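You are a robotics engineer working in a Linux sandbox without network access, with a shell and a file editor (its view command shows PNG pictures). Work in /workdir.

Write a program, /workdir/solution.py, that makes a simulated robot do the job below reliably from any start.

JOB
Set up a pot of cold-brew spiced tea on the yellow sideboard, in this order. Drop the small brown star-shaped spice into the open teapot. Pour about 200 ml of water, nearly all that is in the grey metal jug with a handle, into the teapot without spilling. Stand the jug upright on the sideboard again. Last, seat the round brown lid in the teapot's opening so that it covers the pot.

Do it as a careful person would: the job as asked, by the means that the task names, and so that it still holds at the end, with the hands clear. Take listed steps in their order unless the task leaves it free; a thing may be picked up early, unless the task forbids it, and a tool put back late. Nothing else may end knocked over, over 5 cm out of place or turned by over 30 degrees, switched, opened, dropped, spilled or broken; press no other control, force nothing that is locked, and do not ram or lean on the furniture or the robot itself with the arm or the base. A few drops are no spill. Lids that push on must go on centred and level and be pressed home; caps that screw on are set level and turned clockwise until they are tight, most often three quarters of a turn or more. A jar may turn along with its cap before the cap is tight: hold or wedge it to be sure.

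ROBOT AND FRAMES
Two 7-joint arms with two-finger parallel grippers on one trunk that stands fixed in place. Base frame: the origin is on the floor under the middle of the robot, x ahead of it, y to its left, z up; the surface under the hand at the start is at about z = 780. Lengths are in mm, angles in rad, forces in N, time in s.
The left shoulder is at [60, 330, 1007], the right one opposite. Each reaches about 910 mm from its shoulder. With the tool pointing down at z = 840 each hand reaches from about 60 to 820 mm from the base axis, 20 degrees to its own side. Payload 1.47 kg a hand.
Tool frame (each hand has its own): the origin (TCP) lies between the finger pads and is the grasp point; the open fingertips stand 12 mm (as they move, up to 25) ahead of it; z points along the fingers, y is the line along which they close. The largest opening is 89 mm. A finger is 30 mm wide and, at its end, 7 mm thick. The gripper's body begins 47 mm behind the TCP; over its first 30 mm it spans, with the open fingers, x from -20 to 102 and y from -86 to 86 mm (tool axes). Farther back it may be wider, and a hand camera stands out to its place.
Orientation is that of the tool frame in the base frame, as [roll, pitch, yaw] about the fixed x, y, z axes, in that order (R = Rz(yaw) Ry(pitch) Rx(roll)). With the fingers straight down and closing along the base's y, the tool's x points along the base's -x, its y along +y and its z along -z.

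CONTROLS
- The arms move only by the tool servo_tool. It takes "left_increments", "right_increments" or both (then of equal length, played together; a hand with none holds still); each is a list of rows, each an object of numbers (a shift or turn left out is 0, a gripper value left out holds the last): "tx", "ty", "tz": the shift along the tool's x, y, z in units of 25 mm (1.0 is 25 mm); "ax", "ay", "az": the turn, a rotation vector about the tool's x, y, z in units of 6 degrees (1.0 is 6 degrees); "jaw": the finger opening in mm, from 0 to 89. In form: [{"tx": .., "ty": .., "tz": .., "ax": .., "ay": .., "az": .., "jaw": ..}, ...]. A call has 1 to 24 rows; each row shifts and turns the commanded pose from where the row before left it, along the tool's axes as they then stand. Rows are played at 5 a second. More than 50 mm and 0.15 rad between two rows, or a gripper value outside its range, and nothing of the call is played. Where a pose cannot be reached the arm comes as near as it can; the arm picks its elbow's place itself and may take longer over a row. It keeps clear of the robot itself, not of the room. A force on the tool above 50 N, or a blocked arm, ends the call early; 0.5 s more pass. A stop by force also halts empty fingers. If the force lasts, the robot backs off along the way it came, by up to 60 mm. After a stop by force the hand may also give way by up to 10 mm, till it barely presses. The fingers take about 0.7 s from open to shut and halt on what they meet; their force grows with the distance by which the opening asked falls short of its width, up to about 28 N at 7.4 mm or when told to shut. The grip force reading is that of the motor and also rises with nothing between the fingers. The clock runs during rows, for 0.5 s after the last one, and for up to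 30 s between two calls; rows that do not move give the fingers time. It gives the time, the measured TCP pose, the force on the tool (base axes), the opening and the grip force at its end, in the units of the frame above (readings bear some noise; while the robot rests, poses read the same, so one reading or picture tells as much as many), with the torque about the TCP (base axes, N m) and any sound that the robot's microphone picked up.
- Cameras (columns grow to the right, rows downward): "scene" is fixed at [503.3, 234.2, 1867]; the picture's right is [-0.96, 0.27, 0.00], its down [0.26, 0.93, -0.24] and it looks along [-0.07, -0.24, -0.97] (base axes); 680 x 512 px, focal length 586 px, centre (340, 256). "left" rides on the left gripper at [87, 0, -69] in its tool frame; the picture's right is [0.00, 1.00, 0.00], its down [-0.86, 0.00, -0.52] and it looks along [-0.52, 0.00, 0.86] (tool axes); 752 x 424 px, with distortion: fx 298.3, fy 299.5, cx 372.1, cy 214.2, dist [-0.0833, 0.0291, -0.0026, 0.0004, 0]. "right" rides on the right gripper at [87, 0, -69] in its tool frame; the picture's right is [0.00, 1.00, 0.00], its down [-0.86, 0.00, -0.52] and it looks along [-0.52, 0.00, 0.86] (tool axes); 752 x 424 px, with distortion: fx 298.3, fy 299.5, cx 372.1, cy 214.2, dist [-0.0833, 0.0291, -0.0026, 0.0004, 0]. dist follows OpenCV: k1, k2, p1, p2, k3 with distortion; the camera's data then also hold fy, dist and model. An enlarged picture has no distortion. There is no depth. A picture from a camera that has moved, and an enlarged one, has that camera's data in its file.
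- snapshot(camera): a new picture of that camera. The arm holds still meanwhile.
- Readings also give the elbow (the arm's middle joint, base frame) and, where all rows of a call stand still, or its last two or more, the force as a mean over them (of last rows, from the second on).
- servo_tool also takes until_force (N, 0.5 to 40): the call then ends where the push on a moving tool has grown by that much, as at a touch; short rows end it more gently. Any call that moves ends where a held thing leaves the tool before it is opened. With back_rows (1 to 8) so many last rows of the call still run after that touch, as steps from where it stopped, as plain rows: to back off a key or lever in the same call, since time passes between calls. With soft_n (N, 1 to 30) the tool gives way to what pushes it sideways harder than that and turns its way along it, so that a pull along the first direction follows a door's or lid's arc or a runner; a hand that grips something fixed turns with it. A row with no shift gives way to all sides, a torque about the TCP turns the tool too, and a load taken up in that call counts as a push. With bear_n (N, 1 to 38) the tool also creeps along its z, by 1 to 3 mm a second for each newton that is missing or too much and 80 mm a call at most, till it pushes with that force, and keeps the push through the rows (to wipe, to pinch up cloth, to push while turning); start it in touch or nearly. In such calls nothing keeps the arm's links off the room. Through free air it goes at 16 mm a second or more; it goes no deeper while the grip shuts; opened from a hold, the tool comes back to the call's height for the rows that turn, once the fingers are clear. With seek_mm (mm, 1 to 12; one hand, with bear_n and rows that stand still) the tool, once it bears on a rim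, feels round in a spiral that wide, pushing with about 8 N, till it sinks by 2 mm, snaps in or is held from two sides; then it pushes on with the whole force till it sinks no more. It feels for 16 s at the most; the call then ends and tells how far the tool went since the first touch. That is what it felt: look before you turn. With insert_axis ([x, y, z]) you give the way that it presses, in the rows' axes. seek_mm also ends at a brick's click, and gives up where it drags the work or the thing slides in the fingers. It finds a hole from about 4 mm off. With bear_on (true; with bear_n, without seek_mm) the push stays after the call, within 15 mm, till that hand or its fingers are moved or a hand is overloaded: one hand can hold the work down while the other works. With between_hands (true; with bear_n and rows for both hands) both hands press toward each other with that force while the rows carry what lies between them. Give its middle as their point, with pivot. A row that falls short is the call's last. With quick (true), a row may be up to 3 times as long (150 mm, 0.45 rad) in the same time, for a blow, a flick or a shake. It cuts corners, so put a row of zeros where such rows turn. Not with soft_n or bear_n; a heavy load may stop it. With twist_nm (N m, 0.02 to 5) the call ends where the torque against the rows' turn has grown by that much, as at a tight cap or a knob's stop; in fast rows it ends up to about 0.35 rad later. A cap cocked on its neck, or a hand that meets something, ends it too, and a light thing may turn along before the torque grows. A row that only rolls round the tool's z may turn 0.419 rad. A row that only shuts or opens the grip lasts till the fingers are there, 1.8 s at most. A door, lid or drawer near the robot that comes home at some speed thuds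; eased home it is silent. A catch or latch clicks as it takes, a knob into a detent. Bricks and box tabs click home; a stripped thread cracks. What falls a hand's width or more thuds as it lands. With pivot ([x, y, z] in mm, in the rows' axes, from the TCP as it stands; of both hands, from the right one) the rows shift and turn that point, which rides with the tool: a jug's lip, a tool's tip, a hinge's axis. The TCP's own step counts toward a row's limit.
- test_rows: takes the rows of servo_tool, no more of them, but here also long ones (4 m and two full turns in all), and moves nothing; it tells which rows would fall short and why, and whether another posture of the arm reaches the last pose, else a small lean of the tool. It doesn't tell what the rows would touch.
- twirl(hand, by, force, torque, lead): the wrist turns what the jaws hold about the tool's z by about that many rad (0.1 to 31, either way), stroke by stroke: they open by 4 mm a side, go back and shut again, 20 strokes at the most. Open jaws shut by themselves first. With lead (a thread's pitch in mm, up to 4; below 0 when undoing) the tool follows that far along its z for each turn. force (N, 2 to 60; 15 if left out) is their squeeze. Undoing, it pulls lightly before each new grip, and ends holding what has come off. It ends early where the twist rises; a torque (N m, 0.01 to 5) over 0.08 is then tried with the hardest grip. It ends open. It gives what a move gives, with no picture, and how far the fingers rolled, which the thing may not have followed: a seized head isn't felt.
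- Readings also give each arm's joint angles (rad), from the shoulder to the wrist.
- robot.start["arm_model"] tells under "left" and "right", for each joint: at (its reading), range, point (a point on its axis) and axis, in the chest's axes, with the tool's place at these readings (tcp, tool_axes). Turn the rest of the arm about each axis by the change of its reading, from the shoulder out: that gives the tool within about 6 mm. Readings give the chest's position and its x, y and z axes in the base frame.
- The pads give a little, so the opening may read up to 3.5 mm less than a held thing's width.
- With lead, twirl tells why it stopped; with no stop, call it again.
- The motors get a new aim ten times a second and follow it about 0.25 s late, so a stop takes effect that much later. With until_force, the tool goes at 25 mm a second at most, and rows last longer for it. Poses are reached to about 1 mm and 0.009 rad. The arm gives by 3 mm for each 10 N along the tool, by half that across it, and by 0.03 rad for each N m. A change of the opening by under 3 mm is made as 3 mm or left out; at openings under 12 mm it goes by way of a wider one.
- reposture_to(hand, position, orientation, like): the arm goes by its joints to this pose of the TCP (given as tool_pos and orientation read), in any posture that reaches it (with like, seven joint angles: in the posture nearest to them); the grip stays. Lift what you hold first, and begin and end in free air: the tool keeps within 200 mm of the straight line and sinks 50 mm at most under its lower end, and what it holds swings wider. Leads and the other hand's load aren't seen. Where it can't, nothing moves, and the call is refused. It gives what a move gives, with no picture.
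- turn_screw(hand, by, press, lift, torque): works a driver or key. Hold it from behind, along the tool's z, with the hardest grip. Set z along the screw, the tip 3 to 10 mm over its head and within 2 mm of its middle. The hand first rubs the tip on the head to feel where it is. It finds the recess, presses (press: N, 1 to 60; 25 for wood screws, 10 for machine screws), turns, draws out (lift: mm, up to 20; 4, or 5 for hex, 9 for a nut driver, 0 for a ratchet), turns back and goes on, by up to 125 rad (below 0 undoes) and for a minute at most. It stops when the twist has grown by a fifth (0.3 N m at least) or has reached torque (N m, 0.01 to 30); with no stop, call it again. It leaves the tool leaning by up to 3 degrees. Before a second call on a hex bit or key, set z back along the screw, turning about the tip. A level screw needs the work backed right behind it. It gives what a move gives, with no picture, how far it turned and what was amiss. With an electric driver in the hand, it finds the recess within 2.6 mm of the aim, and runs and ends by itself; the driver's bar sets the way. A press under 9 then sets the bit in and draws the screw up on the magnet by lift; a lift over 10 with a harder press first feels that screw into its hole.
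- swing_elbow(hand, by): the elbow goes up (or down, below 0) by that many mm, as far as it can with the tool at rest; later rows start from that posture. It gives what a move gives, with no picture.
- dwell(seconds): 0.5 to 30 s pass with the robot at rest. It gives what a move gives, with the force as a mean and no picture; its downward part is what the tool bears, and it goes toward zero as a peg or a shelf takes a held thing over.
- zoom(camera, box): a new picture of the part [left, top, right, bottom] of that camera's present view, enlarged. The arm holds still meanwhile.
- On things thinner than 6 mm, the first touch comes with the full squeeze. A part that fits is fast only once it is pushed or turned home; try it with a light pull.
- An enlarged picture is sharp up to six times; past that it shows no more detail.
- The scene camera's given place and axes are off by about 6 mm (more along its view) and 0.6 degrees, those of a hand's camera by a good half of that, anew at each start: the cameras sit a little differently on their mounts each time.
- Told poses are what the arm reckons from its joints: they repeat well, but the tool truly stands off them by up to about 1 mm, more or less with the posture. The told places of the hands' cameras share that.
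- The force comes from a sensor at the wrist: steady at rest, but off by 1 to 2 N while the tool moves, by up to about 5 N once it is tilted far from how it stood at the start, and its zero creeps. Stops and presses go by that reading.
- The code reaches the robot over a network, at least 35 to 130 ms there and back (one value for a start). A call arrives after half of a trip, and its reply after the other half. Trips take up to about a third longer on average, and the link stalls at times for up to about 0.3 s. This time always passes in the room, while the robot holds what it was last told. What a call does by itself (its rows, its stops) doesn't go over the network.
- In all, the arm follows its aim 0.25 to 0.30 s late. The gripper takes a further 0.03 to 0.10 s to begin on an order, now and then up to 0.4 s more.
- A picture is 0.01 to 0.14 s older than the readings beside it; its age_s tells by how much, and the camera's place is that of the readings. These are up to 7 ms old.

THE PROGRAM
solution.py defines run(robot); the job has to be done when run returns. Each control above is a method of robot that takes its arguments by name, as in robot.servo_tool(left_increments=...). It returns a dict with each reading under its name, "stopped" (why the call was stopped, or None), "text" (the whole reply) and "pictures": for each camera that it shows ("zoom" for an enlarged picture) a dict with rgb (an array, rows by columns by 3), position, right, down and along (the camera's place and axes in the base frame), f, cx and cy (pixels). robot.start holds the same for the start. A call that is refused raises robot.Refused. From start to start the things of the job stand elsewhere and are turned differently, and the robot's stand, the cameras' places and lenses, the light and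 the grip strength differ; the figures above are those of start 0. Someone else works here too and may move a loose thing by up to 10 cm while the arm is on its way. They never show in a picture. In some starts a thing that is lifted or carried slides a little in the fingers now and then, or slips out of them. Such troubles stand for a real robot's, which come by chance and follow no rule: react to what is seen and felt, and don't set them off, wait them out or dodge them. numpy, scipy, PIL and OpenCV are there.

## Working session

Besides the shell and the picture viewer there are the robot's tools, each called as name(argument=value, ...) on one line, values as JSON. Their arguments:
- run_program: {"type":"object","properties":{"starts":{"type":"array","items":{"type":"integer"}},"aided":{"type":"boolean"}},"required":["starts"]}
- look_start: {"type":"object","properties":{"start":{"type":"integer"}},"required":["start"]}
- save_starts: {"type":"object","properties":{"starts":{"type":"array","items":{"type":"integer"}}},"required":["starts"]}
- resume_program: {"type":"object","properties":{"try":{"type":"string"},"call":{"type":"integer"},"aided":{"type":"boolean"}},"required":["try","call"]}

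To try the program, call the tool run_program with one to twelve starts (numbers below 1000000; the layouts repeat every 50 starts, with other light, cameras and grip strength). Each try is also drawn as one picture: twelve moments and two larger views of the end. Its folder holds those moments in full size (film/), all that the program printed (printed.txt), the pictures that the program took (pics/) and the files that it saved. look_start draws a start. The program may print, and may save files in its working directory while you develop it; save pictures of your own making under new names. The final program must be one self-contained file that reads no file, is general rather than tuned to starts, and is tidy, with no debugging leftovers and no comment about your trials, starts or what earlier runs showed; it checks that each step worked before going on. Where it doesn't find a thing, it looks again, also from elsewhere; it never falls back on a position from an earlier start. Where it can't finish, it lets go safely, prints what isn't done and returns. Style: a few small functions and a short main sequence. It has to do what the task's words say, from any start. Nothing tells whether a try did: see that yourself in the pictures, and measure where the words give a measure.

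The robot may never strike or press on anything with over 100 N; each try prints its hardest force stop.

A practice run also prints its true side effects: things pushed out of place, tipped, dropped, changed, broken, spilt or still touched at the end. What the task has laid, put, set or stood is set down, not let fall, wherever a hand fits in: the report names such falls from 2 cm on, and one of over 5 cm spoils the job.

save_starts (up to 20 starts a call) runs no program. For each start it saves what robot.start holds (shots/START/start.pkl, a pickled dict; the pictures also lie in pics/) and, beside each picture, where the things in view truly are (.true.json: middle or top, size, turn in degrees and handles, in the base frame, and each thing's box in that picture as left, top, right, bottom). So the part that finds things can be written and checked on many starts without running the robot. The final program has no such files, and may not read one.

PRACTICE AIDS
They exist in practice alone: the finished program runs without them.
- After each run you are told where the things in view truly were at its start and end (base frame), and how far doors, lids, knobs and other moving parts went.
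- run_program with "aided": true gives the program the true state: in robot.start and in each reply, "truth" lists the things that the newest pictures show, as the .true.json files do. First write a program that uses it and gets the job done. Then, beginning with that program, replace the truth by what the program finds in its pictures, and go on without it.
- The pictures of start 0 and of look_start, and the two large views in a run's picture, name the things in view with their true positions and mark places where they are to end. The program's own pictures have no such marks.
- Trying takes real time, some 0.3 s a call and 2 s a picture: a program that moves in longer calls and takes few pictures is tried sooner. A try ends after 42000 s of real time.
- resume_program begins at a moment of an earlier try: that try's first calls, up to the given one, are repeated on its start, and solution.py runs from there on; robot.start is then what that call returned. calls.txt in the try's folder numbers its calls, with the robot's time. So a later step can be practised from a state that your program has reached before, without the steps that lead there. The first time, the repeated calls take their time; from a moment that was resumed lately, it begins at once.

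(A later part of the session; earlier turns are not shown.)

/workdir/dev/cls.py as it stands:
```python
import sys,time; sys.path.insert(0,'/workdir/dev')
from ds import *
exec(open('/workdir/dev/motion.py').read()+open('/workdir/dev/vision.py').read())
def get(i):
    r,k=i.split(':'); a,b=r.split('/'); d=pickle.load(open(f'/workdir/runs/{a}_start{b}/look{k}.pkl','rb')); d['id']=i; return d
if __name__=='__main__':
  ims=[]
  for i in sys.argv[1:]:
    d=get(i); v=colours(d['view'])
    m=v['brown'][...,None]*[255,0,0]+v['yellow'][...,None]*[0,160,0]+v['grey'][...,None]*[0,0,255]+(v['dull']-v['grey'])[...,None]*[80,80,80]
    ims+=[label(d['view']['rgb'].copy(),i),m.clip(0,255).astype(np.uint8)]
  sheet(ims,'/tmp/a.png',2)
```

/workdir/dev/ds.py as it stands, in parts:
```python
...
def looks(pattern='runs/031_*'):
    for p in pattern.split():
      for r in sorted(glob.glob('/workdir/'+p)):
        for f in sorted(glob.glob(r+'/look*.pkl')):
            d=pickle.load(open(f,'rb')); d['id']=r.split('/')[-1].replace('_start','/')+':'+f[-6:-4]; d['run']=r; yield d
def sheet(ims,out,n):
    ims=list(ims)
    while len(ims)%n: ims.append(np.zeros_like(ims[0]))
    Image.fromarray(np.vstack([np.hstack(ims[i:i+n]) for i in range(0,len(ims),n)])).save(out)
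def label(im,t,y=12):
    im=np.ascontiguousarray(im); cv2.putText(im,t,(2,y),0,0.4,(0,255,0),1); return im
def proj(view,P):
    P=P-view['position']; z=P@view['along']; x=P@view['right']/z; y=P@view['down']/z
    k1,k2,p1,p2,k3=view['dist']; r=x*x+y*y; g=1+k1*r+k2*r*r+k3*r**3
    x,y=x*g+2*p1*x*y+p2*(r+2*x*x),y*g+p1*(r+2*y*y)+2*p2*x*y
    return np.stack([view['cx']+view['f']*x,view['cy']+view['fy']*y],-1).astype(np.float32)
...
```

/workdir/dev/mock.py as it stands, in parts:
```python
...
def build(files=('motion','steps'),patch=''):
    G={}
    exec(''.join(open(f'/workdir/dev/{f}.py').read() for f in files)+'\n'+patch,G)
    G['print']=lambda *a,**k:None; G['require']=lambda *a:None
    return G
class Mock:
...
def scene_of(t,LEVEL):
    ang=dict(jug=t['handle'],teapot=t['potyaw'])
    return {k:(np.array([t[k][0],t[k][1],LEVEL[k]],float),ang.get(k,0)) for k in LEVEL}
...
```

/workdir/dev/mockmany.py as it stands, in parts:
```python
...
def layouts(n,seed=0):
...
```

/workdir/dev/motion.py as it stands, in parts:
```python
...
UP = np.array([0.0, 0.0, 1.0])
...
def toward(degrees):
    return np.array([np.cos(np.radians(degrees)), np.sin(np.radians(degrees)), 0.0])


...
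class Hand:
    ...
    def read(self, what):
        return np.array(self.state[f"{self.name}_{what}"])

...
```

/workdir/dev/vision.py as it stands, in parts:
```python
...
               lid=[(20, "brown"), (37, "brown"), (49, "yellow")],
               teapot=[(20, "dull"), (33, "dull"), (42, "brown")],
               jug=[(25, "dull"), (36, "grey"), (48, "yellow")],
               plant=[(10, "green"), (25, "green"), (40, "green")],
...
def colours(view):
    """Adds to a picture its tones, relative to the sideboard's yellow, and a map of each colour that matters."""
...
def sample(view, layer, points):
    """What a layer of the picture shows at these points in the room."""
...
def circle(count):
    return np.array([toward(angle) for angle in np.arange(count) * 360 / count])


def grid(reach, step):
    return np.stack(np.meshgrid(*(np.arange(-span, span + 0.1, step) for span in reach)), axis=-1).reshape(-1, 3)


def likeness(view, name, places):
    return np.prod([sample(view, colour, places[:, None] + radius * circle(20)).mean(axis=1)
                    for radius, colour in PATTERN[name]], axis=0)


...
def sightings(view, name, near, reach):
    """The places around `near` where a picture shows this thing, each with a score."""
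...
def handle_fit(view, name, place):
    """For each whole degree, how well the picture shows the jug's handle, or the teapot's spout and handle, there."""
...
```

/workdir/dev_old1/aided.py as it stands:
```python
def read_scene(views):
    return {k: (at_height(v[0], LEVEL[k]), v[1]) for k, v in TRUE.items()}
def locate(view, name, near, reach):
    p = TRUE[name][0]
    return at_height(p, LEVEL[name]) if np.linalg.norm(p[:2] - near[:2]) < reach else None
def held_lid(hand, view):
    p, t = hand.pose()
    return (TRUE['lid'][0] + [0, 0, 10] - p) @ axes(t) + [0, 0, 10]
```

```bash
cd /workdir; cat > dev/hv.py <<'E'
import sys; sys.path.insert(0,'/workdir/dev')
from cls import *
ims=[]
for i in sys.argv[1:]:
    a,b=i.split(':')
    for k in (0,1):
        d=get('%s:%02d'%(a,int(b)+k)); c,ang=d['true']['jug'][:2]
        v=colours(d['view']); S=max(sightings(v,'jug',c,(25,25)),key=lambda s:s[0],default=None)
        u=proj(d['view'],c-30*UP); h=65
        im=cv2.warpAffine(d['view']['rgb'],np.float32([[2.5,0,2.5*(h-u[0])],[0,2.5,2.5*(h-u[1])]]),(325,325),flags=cv2.INTER_CUBIC)
        if S:
            f=handle_fit(v,'jug',S[1])
            for A,col in((ang,(0,255,0)),(f.argmax(),(255,0,0))):
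                bend=np.radians(np.arange(-60,76,9))[:,None]; bow=S[1]-68*UP+47*toward(A)+42*(np.cos(bend)*toward(A)+np.sin(bend)*UP)
                for p in (proj(d['view'],bow)-u+h)*2.5: cv2.circle(im,(int(p[0]),int(p[1])),1,col,-1)
        ims.append(label(im,d['id']+(' %.2f/%.2f'%(f[int(ang)%360],f.max()) if S else '')))
sheet(ims,'/tmp/a.png',4)
E
python3 dev/hv.py 027/60:00 027/68:00 027/69:00 031/50:00 031/75:00 031/79:00 031/67:00 031/76:00
```

```text
(no output)
```

View /tmp/a.png

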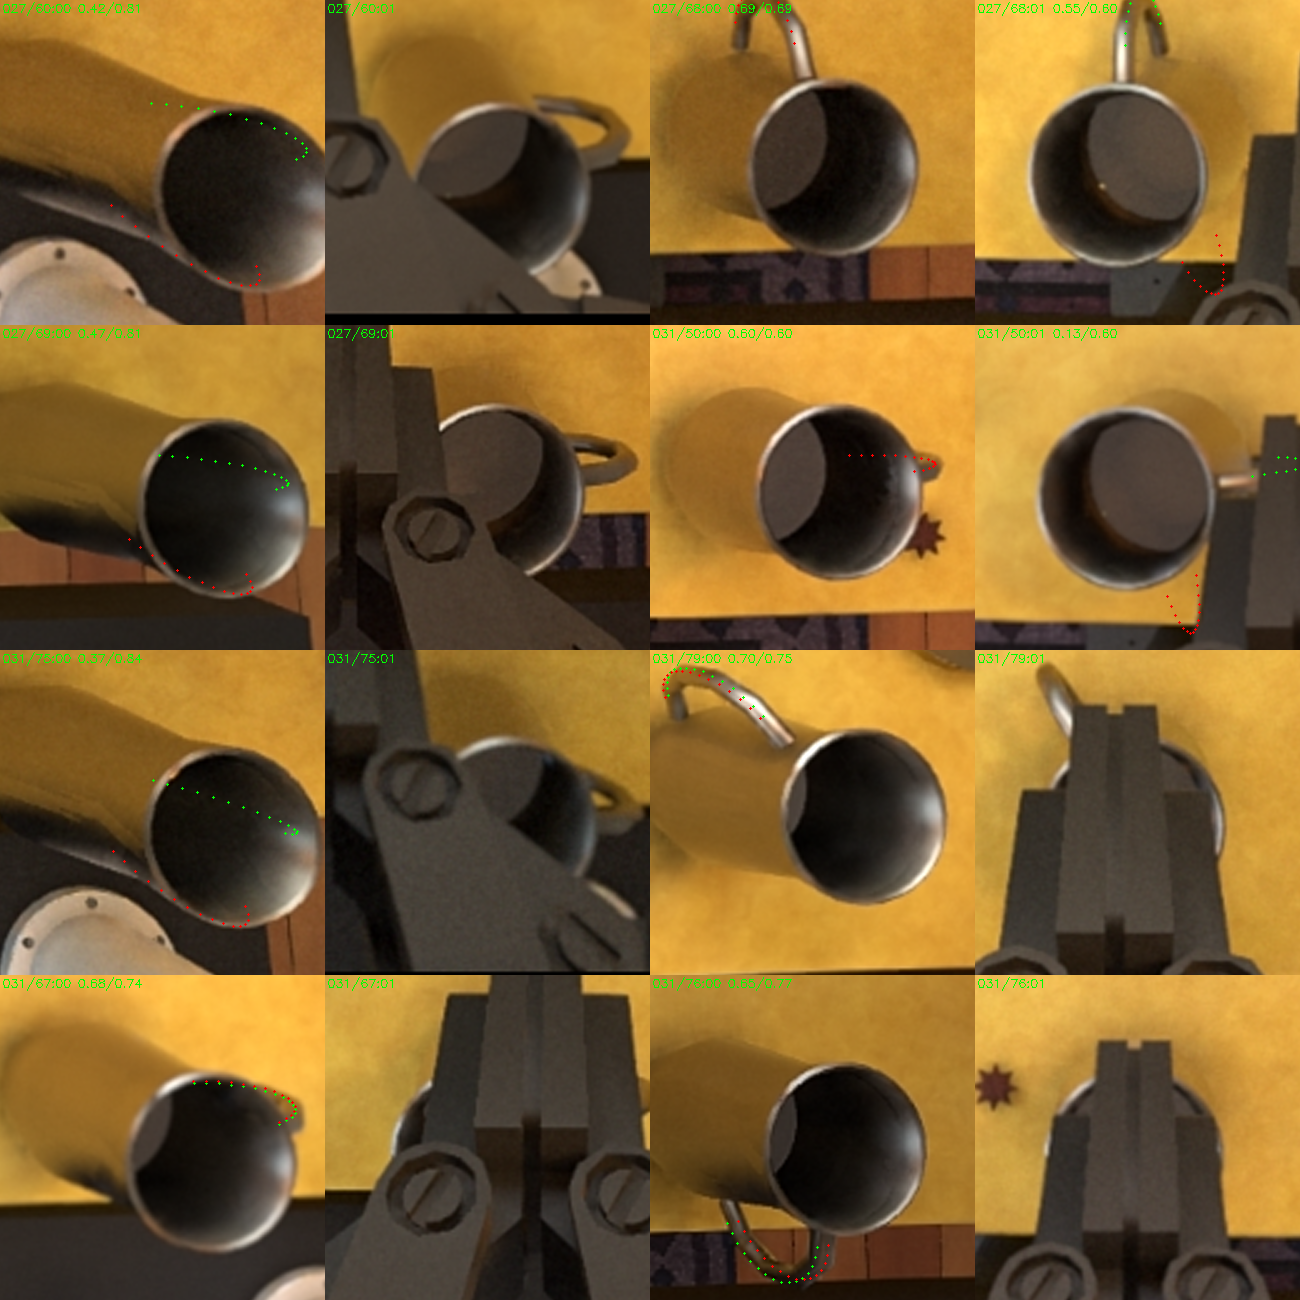

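```bash
cd /workdir; cat dev/mock.py dev/mockmany.py
```

```text
"""offline kinematic run of the steps: clearances of the right arm to the lamp"""
import sys,pickle,numpy as np
sys.path.insert(0,'/workdir/dev')
import data
from armview import Kin,clear,body
from scipy.spatial.transform import Rotation as Rot
def build(files=('motion','steps'),patch=''):
    G={}
    exec(''.join(open(f'/workdir/dev/{f}.py').read() for f in files)+'\n'+patch,G)
    G['print']=lambda *a,**k:None; G['require']=lambda *a:None
    return G
class Mock:
    class Refused(Exception): pass
    def __init__(s,start,scene):
        s.start=dict(start); s.K={h:Kin(start,h) for h in ('left','right')}; s.q={h:np.array(start[h+'_joint angles']) for h in s.K}
        s.scene=scene; s.log=[]; s.short=[]; s.w={h:88 for h in s.K}; s.start.update(s.reply())
    def reply(s):
        o={'stopped':None,'t':0}
        for h,K in s.K.items():
            p,R,P,A=K.fk(s.q[h]); o.update({h+'_tool_pos':p,h+'_orientation':Rot.from_matrix(R).as_euler('xyz'),h+'_joint angles':s.q[h],h+'_grip_width':s.w[h],h+'_contact_force':[0,0,0],h+'_gripper_force':0,h+'_mean force':[0,0,0],h+'_elbow':P[3]})
        return o
    def note(s,h):
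        f=sys._getframe(2); ch=[]
        while f and len(ch)<8: ch.append(f.f_code.co_name); f=f.f_back
        ch=[c for c in ch if c not in ('play','follow','go','servo_tool','run','<module>','simulate')]
        s.log.append((h,s.q[h].copy(),ch[:3]))
    def servo_tool(s,**k):
        h='left' if 'left_increments' in k else 'right'; K=s.K[h]; p,R=K.fk(s.q[h])[:2]
        for r in k[h+'_increments']:
            if 'jaw' in r: s.w[h]=max(r['jaw'],11)+2; continue
            t=R@(np.array([r['tx'],r['ty'],r['tz']])*25); v=np.radians(np.array([r['ax'],r['ay'],r['az']])*6)
            for a in (0.5,1):
                q=K.ik(p+a*t,R@Rot.from_rotvec(a*v).as_matrix(),s.q[h])
                if q is None: s.note(h); s.short.append((h,p+a*t,s.log[-1][2],np.degrees(s.q[h])))
                else: s.q[h]=q
            p,R=p+t,R@Rot.from_rotvec(v).as_matrix(); s.note(h)
        return s.reply()
    def swing_elbow(s,hand,by):
        K=s.K[hand]; p,R=K.fk(s.q[hand])[:2]
        for _ in range(60):
            q=s.q[hand]; P0,_,pts,ax=K.fk(q); n=np.linalg.svd(np.vstack([np.cross(ax,P0-pts).T/300,ax.T]))[2][-1]
            c=[K.ik(p,R,q+d*n) for d in (0.05,-0.05)]; c=[x for x in c if x is not None]
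            b=max(c,key=lambda x:K.fk(x)[2][3][2])
            if K.fk(b)[2][3][2]<=pts[3][2]+0.05: break
            s.q[hand]=b; s.note(hand)
        return s.reply()
    def reposture_to(s,hand,position,orientation,like):
        K=s.K[hand]; R=Rot.from_euler('xyz',orientation).as_matrix(); q=K.ik(np.array(position),R,np.array(like),300)
        if q is None: s.short.append((hand,np.array(position),'reposture')); raise s.Refused()
        q0=s.q[hand]; a=K.fk(q0)[0]; b=np.array(position)
        for u in np.linspace(0,1,int(np.abs(q-q0).max()/0.08)+2)[1:]:
            s.q[hand]=q0+u*(q-q0); s.note(hand); p=K.fk(s.q[hand])[0]; s.sink=max(getattr(s,'sink',0),min(a[2],b[2])-p[2])
        return s.reply()
    def dwell(s,**k):
        s.f=getattr(s,'f',0)+1.1; o=s.reply(); o['right_mean force']=[0,0,s.f]; return o
    def snapshot(s,camera): return {'pictures':{camera:None}}
def scene_of(t,LEVEL):
    ang=dict(jug=t['handle'],teapot=t['potyaw'])
    return {k:(np.array([t[k][0],t[k][1],LEVEL[k]],float),ang.get(k,0)) for k in LEVEL}
def simulate(G,start,scene):
    R=Mock(start,scene); G['read_scene']=lambda *a:dict(scene); G['locate']=lambda v,n,*a:scene[n][0]
    G['locate_held']=lambda h,v,n,c,p:c; G['sink_lid']=lambda h,a,t:h.lower(a[2]-40,3); G['TRUE']={'lid':[0,0,0]}; chosen=[]
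    bg=G.setdefault('_bg',G['best_grip'])
    def best(*a):
        r=bg(*a); chosen.append((r[0].name[0],int(r[2][1]))); return r
    G['best_grip']=best
    try: G['run'](R)
    except G['Trouble']: pass
    worst=min(((min(c[:3]),c,q,ch) for h,q,ch in R.log if h=='right' for c in [clear(R.K[h],q,scene['lamp'][0])]),key=lambda e:e[0])
    return R,worst,chosen
if __name__=='__main__':
    G=build(patch=open(sys.argv[1]).read() if len(sys.argv)>1 else '')
    for s in range(30):
        d,t=data.load(s); R,w,ch=simulate(G,d,scene_of(t,G['LEVEL']))
        print(s,ch,'%.0f'%w[0],np.array(w[1][:3]),w[1][3][int(np.argmin(w[1][:3]))],R.K['right'].fk(w[2])[0],np.degrees(w[2][:3]),w[3],'SHORT' if R.short else '',*R.short[:1],flush=True)
import sys; sys.path.insert(0,'/workdir/dev')
from mock import *
def layouts(n,seed=0):
    rng=np.random.default_rng(seed); base=[data.load(s) for s in range(30)]
    for i in range(n):
        d,t=base[i%30]; t={k:np.array(v,float) if np.ndim(v) else v for k,v in t.items()}
        if i>=30:
            while True:
                u={k:np.array(v,float) if np.ndim(v) else v for k,v in t.items()}
                for k in ('jug','teapot','star','lid'): u[k][:2]+=rng.uniform(-50,50,2)
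                u['handle']=rng.choice([0,180,-90,-90,90])+rng.normal()*12; u['potyaw']=rng.uniform(-180,180)
                D=lambda a,b:np.linalg.norm((u[a]-u[b])[:2]); xs=t['board'][0]
                if D('jug','lamp')>194 and D('jug','teapot')>150 and D('lid','teapot')>130 and D('star','teapot')>130 and D('star','jug')>105 and D('lid','jug')>125 and D('star','lid')>85 and D('lid','plant')>130 and D('star','plant')>115 and D('teapot','plant')>200 and D('star','lamp')>200 and u['teapot'][0]<min(670,xs+135) and u['teapot'][1]<125 and min(u[k][0] for k in ('jug','star','lid'))>xs-222: break
            t=u; d=base[rng.integers(30)][0] if False else d
        yield i,d,t
def evaluate(G,n=90,show=20):
    cl=[];flips=0;short=0; split=[]; sink=[]
    for i,d,t in layouts(n):
        R,w,ch=simulate(G,d,scene_of(t,G['LEVEL'])); m=max(abs(np.degrees(q[2])) for h,q,c in R.log); cl.append(w[0]); flips+=m>100; short+=bool(R.short); split.append(m); sink.append(getattr(R,'sink',0))
        if w[0]<show or m>100 or R.short:
            print(i,ch,'%.0f'%w[0],np.array(w[1][:3]),w[1][3][int(np.argmin(w[1][:3]))],R.K['right'].fk(w[2])[0],np.degrees(w[2][:3]),w[3],'q3max %.0f'%m,max(R.log,key=lambda e:abs(e[1][2]))[::2] if m>100 else '','SHORT' if R.short else '',*R.short[:1],flush=True)
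    print('clear pct',np.percentile(cl,[0,5,10,25,50]),'flips',flips,'short',short,'q3',np.percentile(split,[50,90,100]),'sink',np.percentile(sink,[50,90,100]))
if __name__=='__main__':
    evaluate(build(patch=open(sys.argv[1]).read() if len(sys.argv)>1 and sys.argv[1]!='-' else ''),int(sys.argv[2]) if len(sys.argv)>2 else 90)
```

```bash
cd /workdir; cat > dev/ringtest.py <<'E'
import sys; sys.path.insert(0,'/workdir/dev')
from mockmany import *
G=build(); EX=G['BULK']
RING=dict(EX,jug=[(0,50,921),(0,95,900)],teapot=[(0,132,899)])
JUGRING=dict(EX,jug=[(0,50,921),(0,95,900)])
out=[]
for i,d,t in layouts(200):
    sc=scene_of(t,G['LEVEL']); R=Mock(d,sc); hands=[G['Hand'](R,'left'),G['Hand'](R,'right')]; row=[]
    for B in (EX,RING,JUGRING):
        for name,grip,p,dl in (('star',G['spice_grip'],(0,8,16,24),G['over_teapot']),('lid',G['lid_grip'],(0,8,16),G['seating'])):
            G['BULK']=B; h,place,turn=G['best_grip'](hands,sc,name,grip,p,dl); G['BULK']=EX
            row+=[G['room'](h,[(place,turn),(G['at_height'](place,h.high),turn),dl(h,sc['teapot'][0],turn[1])],sc,[name]),turn[1]]
    out.append(row)
o=np.array(out); np.set_printoptions(precision=0,suppress=True,linewidth=200)
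for k,n in enumerate(['star exact','lid exact','star ring','lid ring','star jugring','lid jugring']): print(n,'real',np.sort(o[:30,2*k])[:6],'all',np.sort(o[:,2*k])[:12],'pitched',(o[:,2*k+1]>0).mean())
E
python3 dev/ringtest.py
```

```text
star exact real [ 8. 20. 20. 27. 29. 30.] all [-14.  -6.  -1.  -0.   1.   2.   6.   8.   9.   9.  13.  14.] pitched 0.32
lid exact real [28. 29. 30. 32. 32. 35.] all [ 4. 16. 17. 18. 19. 25. 25. 25. 26. 27. 27. 28.] pitched 0.255
star ring real [-6.  1.  8.  9. 20. 21.] all [-33. -26. -16. -15. -12.  -7.  -6.  -5.  -5.  -2.  -1.  -1.] pitched 0.51
lid ring real [-8.  9. 19. 24. 28. 32.] all [-17.  -8.  -8.  -8.  -4.   5.   6.   7.   9.  10.  10.  11.] pitched 0.39
star jugring real [ 1.  5.  8.  9. 18. 20.] all [-30. -26. -19. -16.  -2.  -1.   1.   1.   2.   3.   4.   5.] pitched 0.42
lid jugring real [28. 29. 30. 32. 32. 35.] all [ 4. 16. 17. 18. 19. 25. 25. 26. 26. 27. 27. 28.] pitched 0.295
```

```bash
cd /workdir; cat > dev/ev5.py <<'E'
import sys,time; sys.path.insert(0,'/workdir/dev')
from ds import *
exec(open('/workdir/dev/motion.py').read()+open('/workdir/dev/vision.py').read())
PATTERN['star']=[(3,'brown'),(8,'brown'),(21,'yellow')]
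def fit_points(view,place,reach):
    for step in (1.5,0.5):
        places=place+grid(reach,step)
        shade=sample(view,'tones',places[:,None]+13*circle(48))[...,1]
        fit=abs(np.fft.rfft(shade)[:,8])/24
        place,reach=places[fit.argmax()],np.minimum(reach,1.5)
    return place,fit.max()
T=[];F=[]
for d in looks(sys.argv[1]):
    if not(d['by']=='survey' or d['name']=='star'): continue
    v=colours(d['view']); c=d['true']['star'][0]
    there=abs(c[2]-786)<3 and np.linalg.norm((c-d['true']['teapot'][0])[:2])>60
    places=np.array([460,10,786])+grid((260,440,0),5); fit=likeness(v,'star',places)
    for _ in range(5):
        rough=places[fit.argmax()]; fit[np.linalg.norm(places-rough,axis=1)<35]=0
        p,e=fit_points(v,rough,(6,6,0)); col=likeness(v,'star',p[None])[0]; err=np.linalg.norm((p-c)[:2])
        (T if there and err<14 else F).append((col,e,err,d['by']=='survey',d['id'],p))
im=np.full((600,600,3),255,np.uint8); im[::60]=200; im[:,::60]=200
for S,k in((F,(255,0,0)),(T,(0,0,255))):
    for c in S: cv2.circle(im,(int(c[0]*590),599-int(c[1]*599)),2,k if c[3] or S is F else (0,160,0),-1)
sheet([im],'/tmp/a.png',1)
print(len(T),np.percentile([t[2] for t in T if not t[3]],[50,90,100]))
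for t in sorted(T,key=lambda t:t[1])[:6]: print('true',t)
for t in sorted([f for f in F if f[0]>.3],key=lambda t:-t[1])[:6]: print('false',t)
E
python3 dev/ev5.py 'runs/026_* runs/027_* runs/03[01]_*'
```

```text
142 [3.04 4.88 9.01]
true (np.float64(0.99211585521698), np.float32(0.11473176), np.float64(2.0615528128088303), True, '027/63:01', array([369.5,  16. , 786. ]))
true (np.float64(0.9998809695243835), np.float32(0.12480125), np.float64(4.527692569068709), True, '027/66:00', array([446.5, 174.5, 786. ]))
true (np.float64(1.0), np.float32(0.12846577), np.float64(4.301162633521313), True, '026/8:00', array([ 490.5, -114.5,  786. ]))
true (np.float64(0.9994915127754211), np.float32(0.13921931), np.float64(7.3824115301167), True, '031/75:01', array([269.5,  40.5, 786. ]))
true (np.float64(0.9119471470708165), np.float32(0.14349805), np.float64(1.5), True, '031/67:00', array([394. , 183.5, 786. ]))
true (np.float64(0.9999984502792358), np.float32(0.14725603), np.float64(3.1622776601683795), True, '031/74:00', array([377., 228., 786.]))
false (np.float64(0.3049307296885521), np.float32(0.26069012), np.float64(117.62759030091537), False, '031/62:03', array([285. ,   3.5, 786. ]))
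false (np.float64(0.3368217958510698), np.float32(0.2557924), np.float64(177.89392907010628), False, '031/62:03', array([285. ,  68.5, 786. ]))
false (np.float64(0.3068778574221392), np.float32(0.18979865), np.float64(94.93682109698007), False, '027/54:03', array([225.,  58., 786.]))
false (np.float64(0.32409852869398853), np.float32(0.1809594), np.float64(98.5), True, '031/72:23', array([664.5, 112. , 786. ]))
false (np.float64(0.5773421180072216), np.float32(0.1706203), np.float64(182.21210168372463), False, '031/77:03', array([568. , 100.5, 786. ]))
false (np.float64(0.3418675274702166), np.float32(0.1695834), np.float64(177.8545754261048), False, '027/66:02', array([283.5, 249. , 786. ]))
```

View /tmp/a.png

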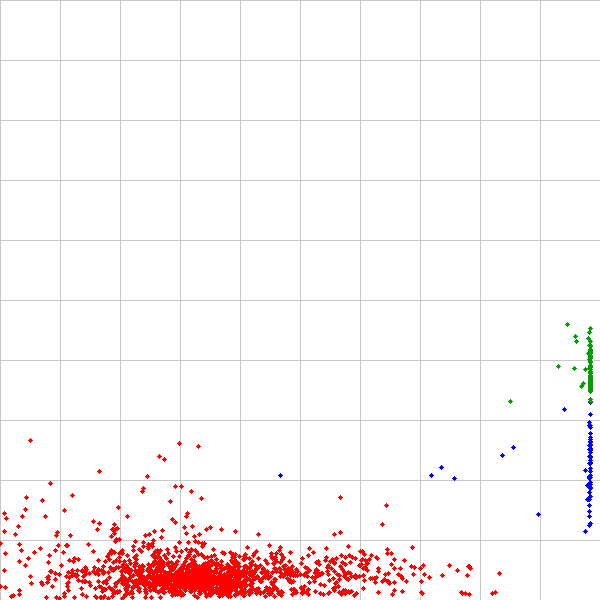

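```bash
cd /workdir; ls dev; cat dev/motion.py
```

```text
aided.py
armview.py
cls.py
data.py
ds.py
ev1.py
ev2.py
ev3.py
ev4.py
ev5.py
exp_lift.py
hooks.py
hv.py
kin.py
lib0.py
lk.py
mock.py
mockmany.py
mont.py
motion.py
ortho.py
pourtest.py
replay.py
ringtest.py
stats.py
steps.py
vision.py
"""Sets up cold-brew tea: spice into the teapot, water after it, jug back on the sideboard, lid on the pot."""
from functools import partial

import cv2
import numpy as np
from scipy.spatial.transform import Rotation

UP = np.array([0.0, 0.0, 1.0])
# Height at which each thing is seen: the spice's top, the lid's edge, the rims, the leaves, the lamp's foot.
LEVEL = dict(star=786, lid=790, teapot=899, jug=921, plant=950, lamp=790)
# Each thing as upright cylinders: (distance along its handle, radius, top).
BULK = dict(star=[], lid=[(0, 43, 820)], plant=[(0, 72, 1000)], lamp=[(0, 68, 830), (0, 50, 1600)],
            jug=[(0, 50, 921), (62, 12, 902), (85, 12, 895)],
            teapot=[(0, 70, 885), (0, 45, 899)] + [(out, 18, 899) for out in (-115, -88, 88, 115)])
# The hand as balls in the tool frame: (x, y, z, radius).
HAND = np.array([[0, 22, 12, 14], [0, -22, 12, 14], [0, 38, -25, 16], [0, -38, -25, 16], [0, 52, -68, 20],
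                 [0, -52, -68, 20], [0, 15, -90, 38], [0, -15, -90, 38], [-40, 0, -110, 20], [50, 0, -95, 22],
                 [85, 0, -85, 24], [0, 0, -150, 40], [0, 0, -200, 40], [0, 0, -260, 55]], float)
LOOKOUTS = [(370, 150), (370, -150), (470, 40), (290, -60), (290, 270), (430, -100)]
JUG_CARRY = 1048


class Trouble(Exception):
    """A step did not go as it should."""


def require(condition, complaint):
    if not condition:
        raise Trouble(complaint)


def toward(degrees):
    return np.array([np.cos(np.radians(degrees)), np.sin(np.radians(degrees)), 0.0])


def wrap(degrees):
    return (degrees + 180) % 360 - 180


def at_height(place, z):
    return np.array([place[0], place[1], z])


def axes(turn):
    """The tool's axes for a turn: (roll, pitch, yaw) in degrees, counted from fingers down and camera ahead."""
    return Rotation.from_euler("xyz", np.add(turn, [180, 0, 0]), degrees=True).as_matrix()


class Hand:
    """One arm. The left one travels above the plant; the right one travels lower, under the lamp's shade."""

    def __init__(self, robot, name):
        self.robot, self.name, self.state = robot, name, robot.start
        self.side, self.high, rest = (1, 1060, 0) if name == "left" else (-1, 1000, 35)
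        self.shoulder = np.add(robot.start["chest position"], robot.start["arm_model"][name]["point"][0])
        self.home = at_height(self.shoulder + 200 * toward(rest), self.high + 40), (0, -30, rest)

    def read(self, what):
        return np.array(self.state[f"{self.name}_{what}"])

    def bearing(self, place):
        return np.degrees(np.arctan2(place[1] - self.shoulder[1], place[0] - self.shoulder[0]))

    def slack(self, place, turn):
        """How far this pose is from stretching or folding the arm fully."""
        ahead = axes(turn)[:, 2]
        wrist = place - 247 * ahead - self.shoulder
        span = np.hypot(wrist @ ahead, np.linalg.norm(np.cross(wrist, ahead)) - 76)
        return min(649 - span, span - 140)

    def pose(self):
        place = self.read("tool_pos")
        roll, pitch, yaw = np.degrees(self.read("orientation"))
        wound = self.bearing(place) + self.side * np.degrees(self.read("joint angles")[6])
        return place, np.array([wrap(roll - 180), pitch, wound + wrap(yaw - wound)])

    def rows(self, poses, step, swing=7):
        place, turn = self.pose()
        rows = []
        for goal, goal_turn in poses:
            count = int(max(np.linalg.norm(goal - place) / step, np.linalg.norm(goal_turn - turn) / swing)) + 1
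            shift, twist = (goal - place) / count, (goal_turn - turn) / count
            for _ in range(count):
                spin = Rotation.from_matrix(axes(turn).T @ axes(turn + twist)).as_rotvec(degrees=True)
                row = np.r_[shift @ axes(turn) / 25, spin / 6].tolist()
                rows.append(dict(zip(("tx", "ty", "tz", "ax", "ay", "az"), row)))
                place, turn = place + shift, turn + twist
        return rows

    def play(self, rows, **guard):
        for first in range(0, len(rows), 24):
            self.state = self.robot.servo_tool(**{f"{self.name}_increments": rows[first:first + 24]}, **guard)
            if self.state["stopped"]:
                break
        return self.state["stopped"]

    def arrived(self, place):
        require(not self.state["stopped"], self.state["stopped"])
        require(np.linalg.norm(self.pose()[0] - place) < 8, f"the {self.name} hand fell short")

    def follow(self, poses, step=25, swing=5):
        self.play(self.rows(poses, step, swing))
        self.arrived(poses[-1][0])

    def go(self, place, turn, **pace):
        self.follow([(place, turn)], **pace)

    def travel(self, place, turn):
        """Goes by the joints, so that the elbow ends up straight above the line from shoulder to hand."""
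        bearing = self.bearing(place)
        like = np.radians([-self.side * bearing, -20, 0, 110, 0, 80, self.side * (turn[2] - bearing)])
        try:
            self.state = self.robot.reposture_to(hand=self.name, position=place.tolist(), like=like.tolist(),
                                                 orientation=np.radians(wrap(np.add(turn, [180, 0, 0]))).tolist())
        except self.robot.Refused:
            self.go(place, turn)
        self.arrived(place)

    def rise(self, z, **pace):
        place, turn = self.pose()
        self.go(at_height(place, z), turn, **pace)

    def lower(self, z, step, force=5):
        """Goes straight down, and tells whether the hand touched something on the way."""
        place, turn = self.pose()
        return bool(self.play(self.rows([(at_height(place, z), turn)], step), until_force=force))

    def park(self):
        place, turn = self.pose()
        if place[2] < self.high - 10:
            self.play(self.rows([(at_height(place, self.high), turn)], 30))
        if np.linalg.norm(place - self.home[0]) > 10:
            self.travel(*self.home)

    def jaw(self, opening):
        self.play([{"jaw": float(opening)}])
        return self.width()

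    def width(self):
        return float(self.read("grip_width"))

    def weigh(self, seconds):
        self.state = self.robot.dwell(seconds=seconds)
        return -self.read("mean force")[2]

    def look(self):
        return self.robot.snapshot(camera=self.name)["pictures"][self.name]
```

```bash
cd /workdir; cat dev/vision.py; echo ------; cat dev/hooks.py; echo -----; cat dev/aided.py
```

```text
# The colours met on circles around each thing's middle, as (radius, colour), and the radii of its sharp edges.
PATTERN = dict(star=[(3, "brown"), (8, "brown"), (20, "yellow"), (20, "plain"), (23, "plain"), (26, "plain"), (29, "plain")],
               lid=[(20, "brown"), (37, "brown"), (49, "yellow")],
               teapot=[(20, "dull"), (33, "dull"), (42, "brown")],
               jug=[(25, "dull"), (36, "grey"), (48, "yellow")],
               plant=[(10, "green"), (25, "green"), (40, "green")],
               lamp=[(45, "brass"), (63, "brass"), (78, "yellow")])
EDGES = dict(star=[13], lid=[43], teapot=[38.5], jug=[39, 42.3], plant=[45], lamp=[70])
# How well colours and edges have to fit for a thing to count as found.
SURE = dict(star=(0.62, 0.5), lid=(0.15, 0.5), teapot=(0.55, 0.65), jug=(0.25, 0.64), plant=(0.5, 0), lamp=(0.25, 0.35))


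def colours(view):
    """Adds to a picture its tones, relative to the sideboard's yellow, and a map of each colour that matters."""
    def over(tone, level):
        return np.clip(0.5 + 8 * (tone - level), 0, 1)

    rgb = cv2.GaussianBlur(view["rgb"].astype(np.float32), (0, 0), 0.7)
    yellowness = rgb[..., 1] - rgb[..., 2]
    tones = np.log((rgb + 8) / (np.median(rgb[yellowness >= np.percentile(yellowness, 85)], axis=0) + 8))
    red, blue, dark = tones[..., 0] - tones[..., 1], tones[..., 2] - tones[..., 1], -tones[..., 1]
    yellow = over(np.where(dark < 0.1, 0.6, 0.35), blue) * over(0.75, dark) * over(0.18, abs(red))
    grey = over(0.05, red) * over(blue, 0.42) * over(red, -0.35) * (1 - yellow)
    brown = over(red, 0.04) * over(dark, 0.45) * over(1.7, dark) * over(np.maximum(blue, red), 0.17)
    brass = over(dark, 0.25) * over(1, dark) * over(0.2, abs(red)) * over(0.65, blue) * over(blue, 0.1)
    return dict(view, tones=tones, yellow=yellow, grey=grey, dull=np.maximum(grey, over(dark, 1.55)), brown=brown,
                plain=1 - brown, green=over(-0.35, red), brass=brass)


def sample(view, layer, points):
    """What a layer of the picture shows at these points in the room."""
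    camera = np.float32([view["right"], view["down"], view["along"]])
    x, y, z = np.moveaxis(np.float32(points - view["position"]) @ camera.T, -1, 0)
    x, y = x / np.maximum(z, 1), y / np.maximum(z, 1)
    k1, k2, p1, p2, _ = map(float, view["dist"])
    r = x * x + y * y
    x, y = (x * (1 + k1 * r + k2 * r * r) + 2 * p1 * x * y + p2 * (r + 2 * x * x),
            y * (1 + k1 * r + k2 * r * r) + 2 * p2 * x * y + p1 * (r + 2 * y * y))
    return cv2.remap(view[layer], view["cx"] + view["f"] * x, view["cy"] + view["fy"] * y, cv2.INTER_LINEAR)


def contrast(view, these, those):
    return np.tanh(2 * np.linalg.norm(sample(view, "tones", these) - sample(view, "tones", those), axis=-1))


def circle(count):
    return np.array([toward(angle) for angle in np.arange(count) * 360 / count])


def grid(reach, step):
    return np.stack(np.meshgrid(*(np.arange(-span, span + 0.1, step) for span in reach)), axis=-1).reshape(-1, 3)


def likeness(view, name, places):
    return np.prod([sample(view, colour, places[:, None] + radius * circle(20)).mean(axis=1)
                    for radius, colour in PATTERN[name]], axis=0)


def fit_edge(view, name, place, reach, plane=np.eye(3)):
    """The middle, within reach along the plane's axes, that puts the thing's round edge on the sharpest outline."""
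    ring = circle(60) @ plane.T
    for step, half in ((2, 2), (0.5, 1.2)):
        places = place + grid(reach, step) @ plane.T
        fit = np.mean([contrast(view, places[:, None] + (radius - half) * ring, places[:, None] + (radius + half) * ring)
                       for radius in EDGES[name]], axis=(0, 2))
        place, reach = places[fit.argmax()], np.minimum(reach, 2)
    return place, fit.max()


def sightings(view, name, near, reach):
    """The places around `near` where a picture shows this thing, each with a score."""
    places = at_height(near, LEVEL[name]) + grid((*reach, 0), 5)
    fit = likeness(view, name, places)
    for _ in range(5):
        rough = places[fit.argmax()]
        fit[np.linalg.norm(places - rough, axis=1) < 35] = 0
        place, edge = fit_edge(view, name, rough, (8, 8, 6))
        colour, ray = likeness(view, name, place[None])[0], place - view["position"]
        if colour > SURE[name][0] and edge > SURE[name][1]:
            yield colour * edge, place + ray * (LEVEL[name] - place[2]) / ray[2], place


def locate(view, name, near, reach):
    found = max(sightings(view, name, near, (reach, reach)), key=lambda found: found[0], default=None)
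    return found and found[1]


def handle_fit(view, name, place):
    """For each whole degree, how well the picture shows the jug's handle, or the teapot's spout and handle, there."""
    out = circle(360)[:, None]
    if name == "teapot":
        reach, drop = np.array([[-118, -105, -95, 85, 100, 115], [14, 36, 59, 24, 27, 55]])[..., None]
        return sample(view, "brown", place + reach * out - drop * UP).mean(axis=1)
    bend = np.radians(np.arange(-60, 76, 9))[:, None]
    spoke = np.cos(bend) * out + np.sin(bend) * UP
    bow = place - 68 * UP + 47 * out + 42 * spoke
    aside = np.cross(np.cos(bend) * UP - np.sin(bend) * out, bow - view["position"])
    aside *= 8 / np.linalg.norm(aside, axis=-1, keepdims=True)
    return np.minimum(contrast(view, bow, bow + aside), contrast(view, bow, bow - aside)).mean(axis=1)
------


# ---- development hooks ----
import pickle, sys
np.set_printoptions(precision=1, suppress=True, linewidth=200)
TRUE, LOG = {}, []
def _places(things):
    T = {t['name']: t for t in things}; o = {}
    if 'pewter jug' in T: j = T['pewter jug']; o['jug'] = (np.array(j['centre']) - 23.5 * toward(j['yaw']) + [0, 0, 71], j['yaw'], j['tilt'], np.array(j['centre']))
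    if 'teapot' in T: j = T['teapot']; o['teapot'] = (np.array(j['centre']) + 3.7 * toward(j['yaw']) + [0, 0, 60], j['yaw'], j['tilt'])
    if 'teapot lid' in T: j = T['teapot lid']; o['lid'] = (np.array(j['centre']) - [0, 0, 10], j['yaw'], j['tilt'])
    if 'star anise' in T: j = T['star anise']; o['star'] = (np.array(j['centre']) + [0, 0, 2], j['yaw'], j['tilt'])
    if 'yellow sideboard top' in T:
        b = np.array(T['yellow sideboard top']['top']); o['lamp'] = (b + [5, -675, 10], 0, 0); o['plant'] = (b + [-55, 25, 170], 0, 0)
    return o
def look(self):
    reply = self.robot.snapshot(camera=self.name); view = reply['pictures'][self.name]
    if not TRUE: TRUE.update(_places(self.robot.start.get('truth', [])))
    now = _places(reply.get('truth', []))
        if k in TRUE and np.linalg.norm(v[0] - TRUE[k][0]) > 4:
            p, t = self.pose(); c = v[0] if k != 'jug' else v[3]
            if np.linalg.norm(c - p) < 110 and v[0][2] > LEVEL[k] + 8 and k != 'teapot': print('   [held]', k, (c - p) @ axes(t), 'tilt', v[2], 'turn', t[:2], 'w', self.width(), 't', self.state['t'])
            else: print('   [truth]', k, TRUE[k][0], '->', v[0], 'yaw', TRUE[k][1], v[1], 'tilt', v[2], 't', self.state['t'])
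    TRUE.update(now)
    f = sys._getframe(1)
    pickle.dump(dict(view=view, true=dict(TRUE), seen=list(now), hand=self.name, pose=self.pose(), width=float(self.read('grip_width')), by=f.f_code.co_name,
                     up=f.f_back.f_code.co_name, name=f.f_locals.get('name')), open(f'look{len(LOG):02d}.pkl', 'wb'))
    LOG.append(1)
    return view
Hand.look = look
_play = Hand.play
def play(self, rows, **guard):
    s = _play(self, rows, **guard)
    if s and 'as much as was asked' not in s: print('   [stop]', self.state['t'], s)
    return s
Hand.play = play

def _project(pic, P):
    P = np.atleast_2d(P) - pic['position']; z = P @ pic['along']
    return np.stack([pic['cx'] + pic['f'] * (P @ pic['right']) / z, pic['cy'] + pic['f'] * (P @ pic['down']) / z], -1)
def peek(hand, name):
    view = hand.look(); c = TRUE[name][0]
    u = _project(view, c)[0]; h = view['f'] * 50 / ((c - view['position']) @ view['along'])
    z = hand.robot.zoom(camera=hand.name, box=[int(max(0, u[0] - h)), int(max(0, u[1] - h)), int(min(752, u[0] + h)), int(min(424, u[1] + h))])['pictures']['zoom']
    pickle.dump(dict(view=z, true=dict(TRUE)), open(f'peek_{name}.pkl', 'wb'))

ARMLOG = []; SPLIT = 24
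_play2 = Hand.play
def play2(self, rows, **guard):
    s = None
    n = SPLIT if self.name == 'right' and not guard and not (len(rows) == 24 and abs(self.pose()[1][0]) > 50) else 24
    for first in range(0, len(rows), n):
        s = _play2(self, rows[first:first + n], **guard)
        f = sys._getframe(1); chain = []
        while f and len(chain) < 4: chain.append(f.f_code.co_name); f = f.f_back
        ARMLOG.append(dict(t=self.state['t'], hand=self.name, q=self.read('joint angles'), elbow=self.read('elbow'), pose=self.pose(), by=chain))
        pickle.dump(dict(log=ARMLOG, true=TRUE, model={k: self.robot.start[k] for k in ('arm_model', 'chest axes', 'chest position')}), open('arm.pkl', 'wb'))
        if s: break
    return s
Hand.play = play2

_travel = Hand.travel
def travel(self, place, turn):
    t0 = self.state['t']; _travel(self, place, turn)
    q = np.degrees(self.read('joint angles'))
    ARMLOG.append(dict(t=self.state['t'], hand=self.name, q=self.read('joint angles'), elbow=self.read('elbow'), pose=self.pose(), by=['', 'travel', sys._getframe(1).f_code.co_name]))
    if abs(q[2]) > 30 or abs(self.pose()[1][2] - turn[2]) > 5 or 'row' in self.state['text'][:80]: print('   [travel]', self.name, place, np.array(turn), q, self.state['text'][:100])
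Hand.travel = travel
-----
def read_scene(views):
    return {k: (at_height(v[0], LEVEL[k]), v[1]) for k, v in TRUE.items() if abs(v[0][2] - LEVEL[k]) < 5 and (k != 'star' or np.linalg.norm((v[0] - TRUE['teapot'][0])[:2]) > 60) and (k != 'star' or not DROPPED)}
DROPPED = []
def locate(view, name, near, reach):
    p = TRUE[name][0]
    if name == 'teapot' and np.linalg.norm(TRUE['lid'][0] - p) < 10: return None
    return at_height(p, LEVEL[name]) if np.linalg.norm(p[:2] - near[:2]) < reach else None
def locate_held(hand, view, name, centre, plane):
    p, t = hand.pose()
    if name == 'jug': return centre + [0, 0, ((TRUE['jug'][3] - p) @ axes(t))[2] - 48]
    return (TRUE['lid'][0] + [0, 0, 10] - p) @ axes(t) + [0, 0, 10]
_jaw = Hand.jaw
def jaw(self, opening):
    if opening == 42: DROPPED.append(1)
    return _jaw(self, opening)
Hand.jaw = jaw
```

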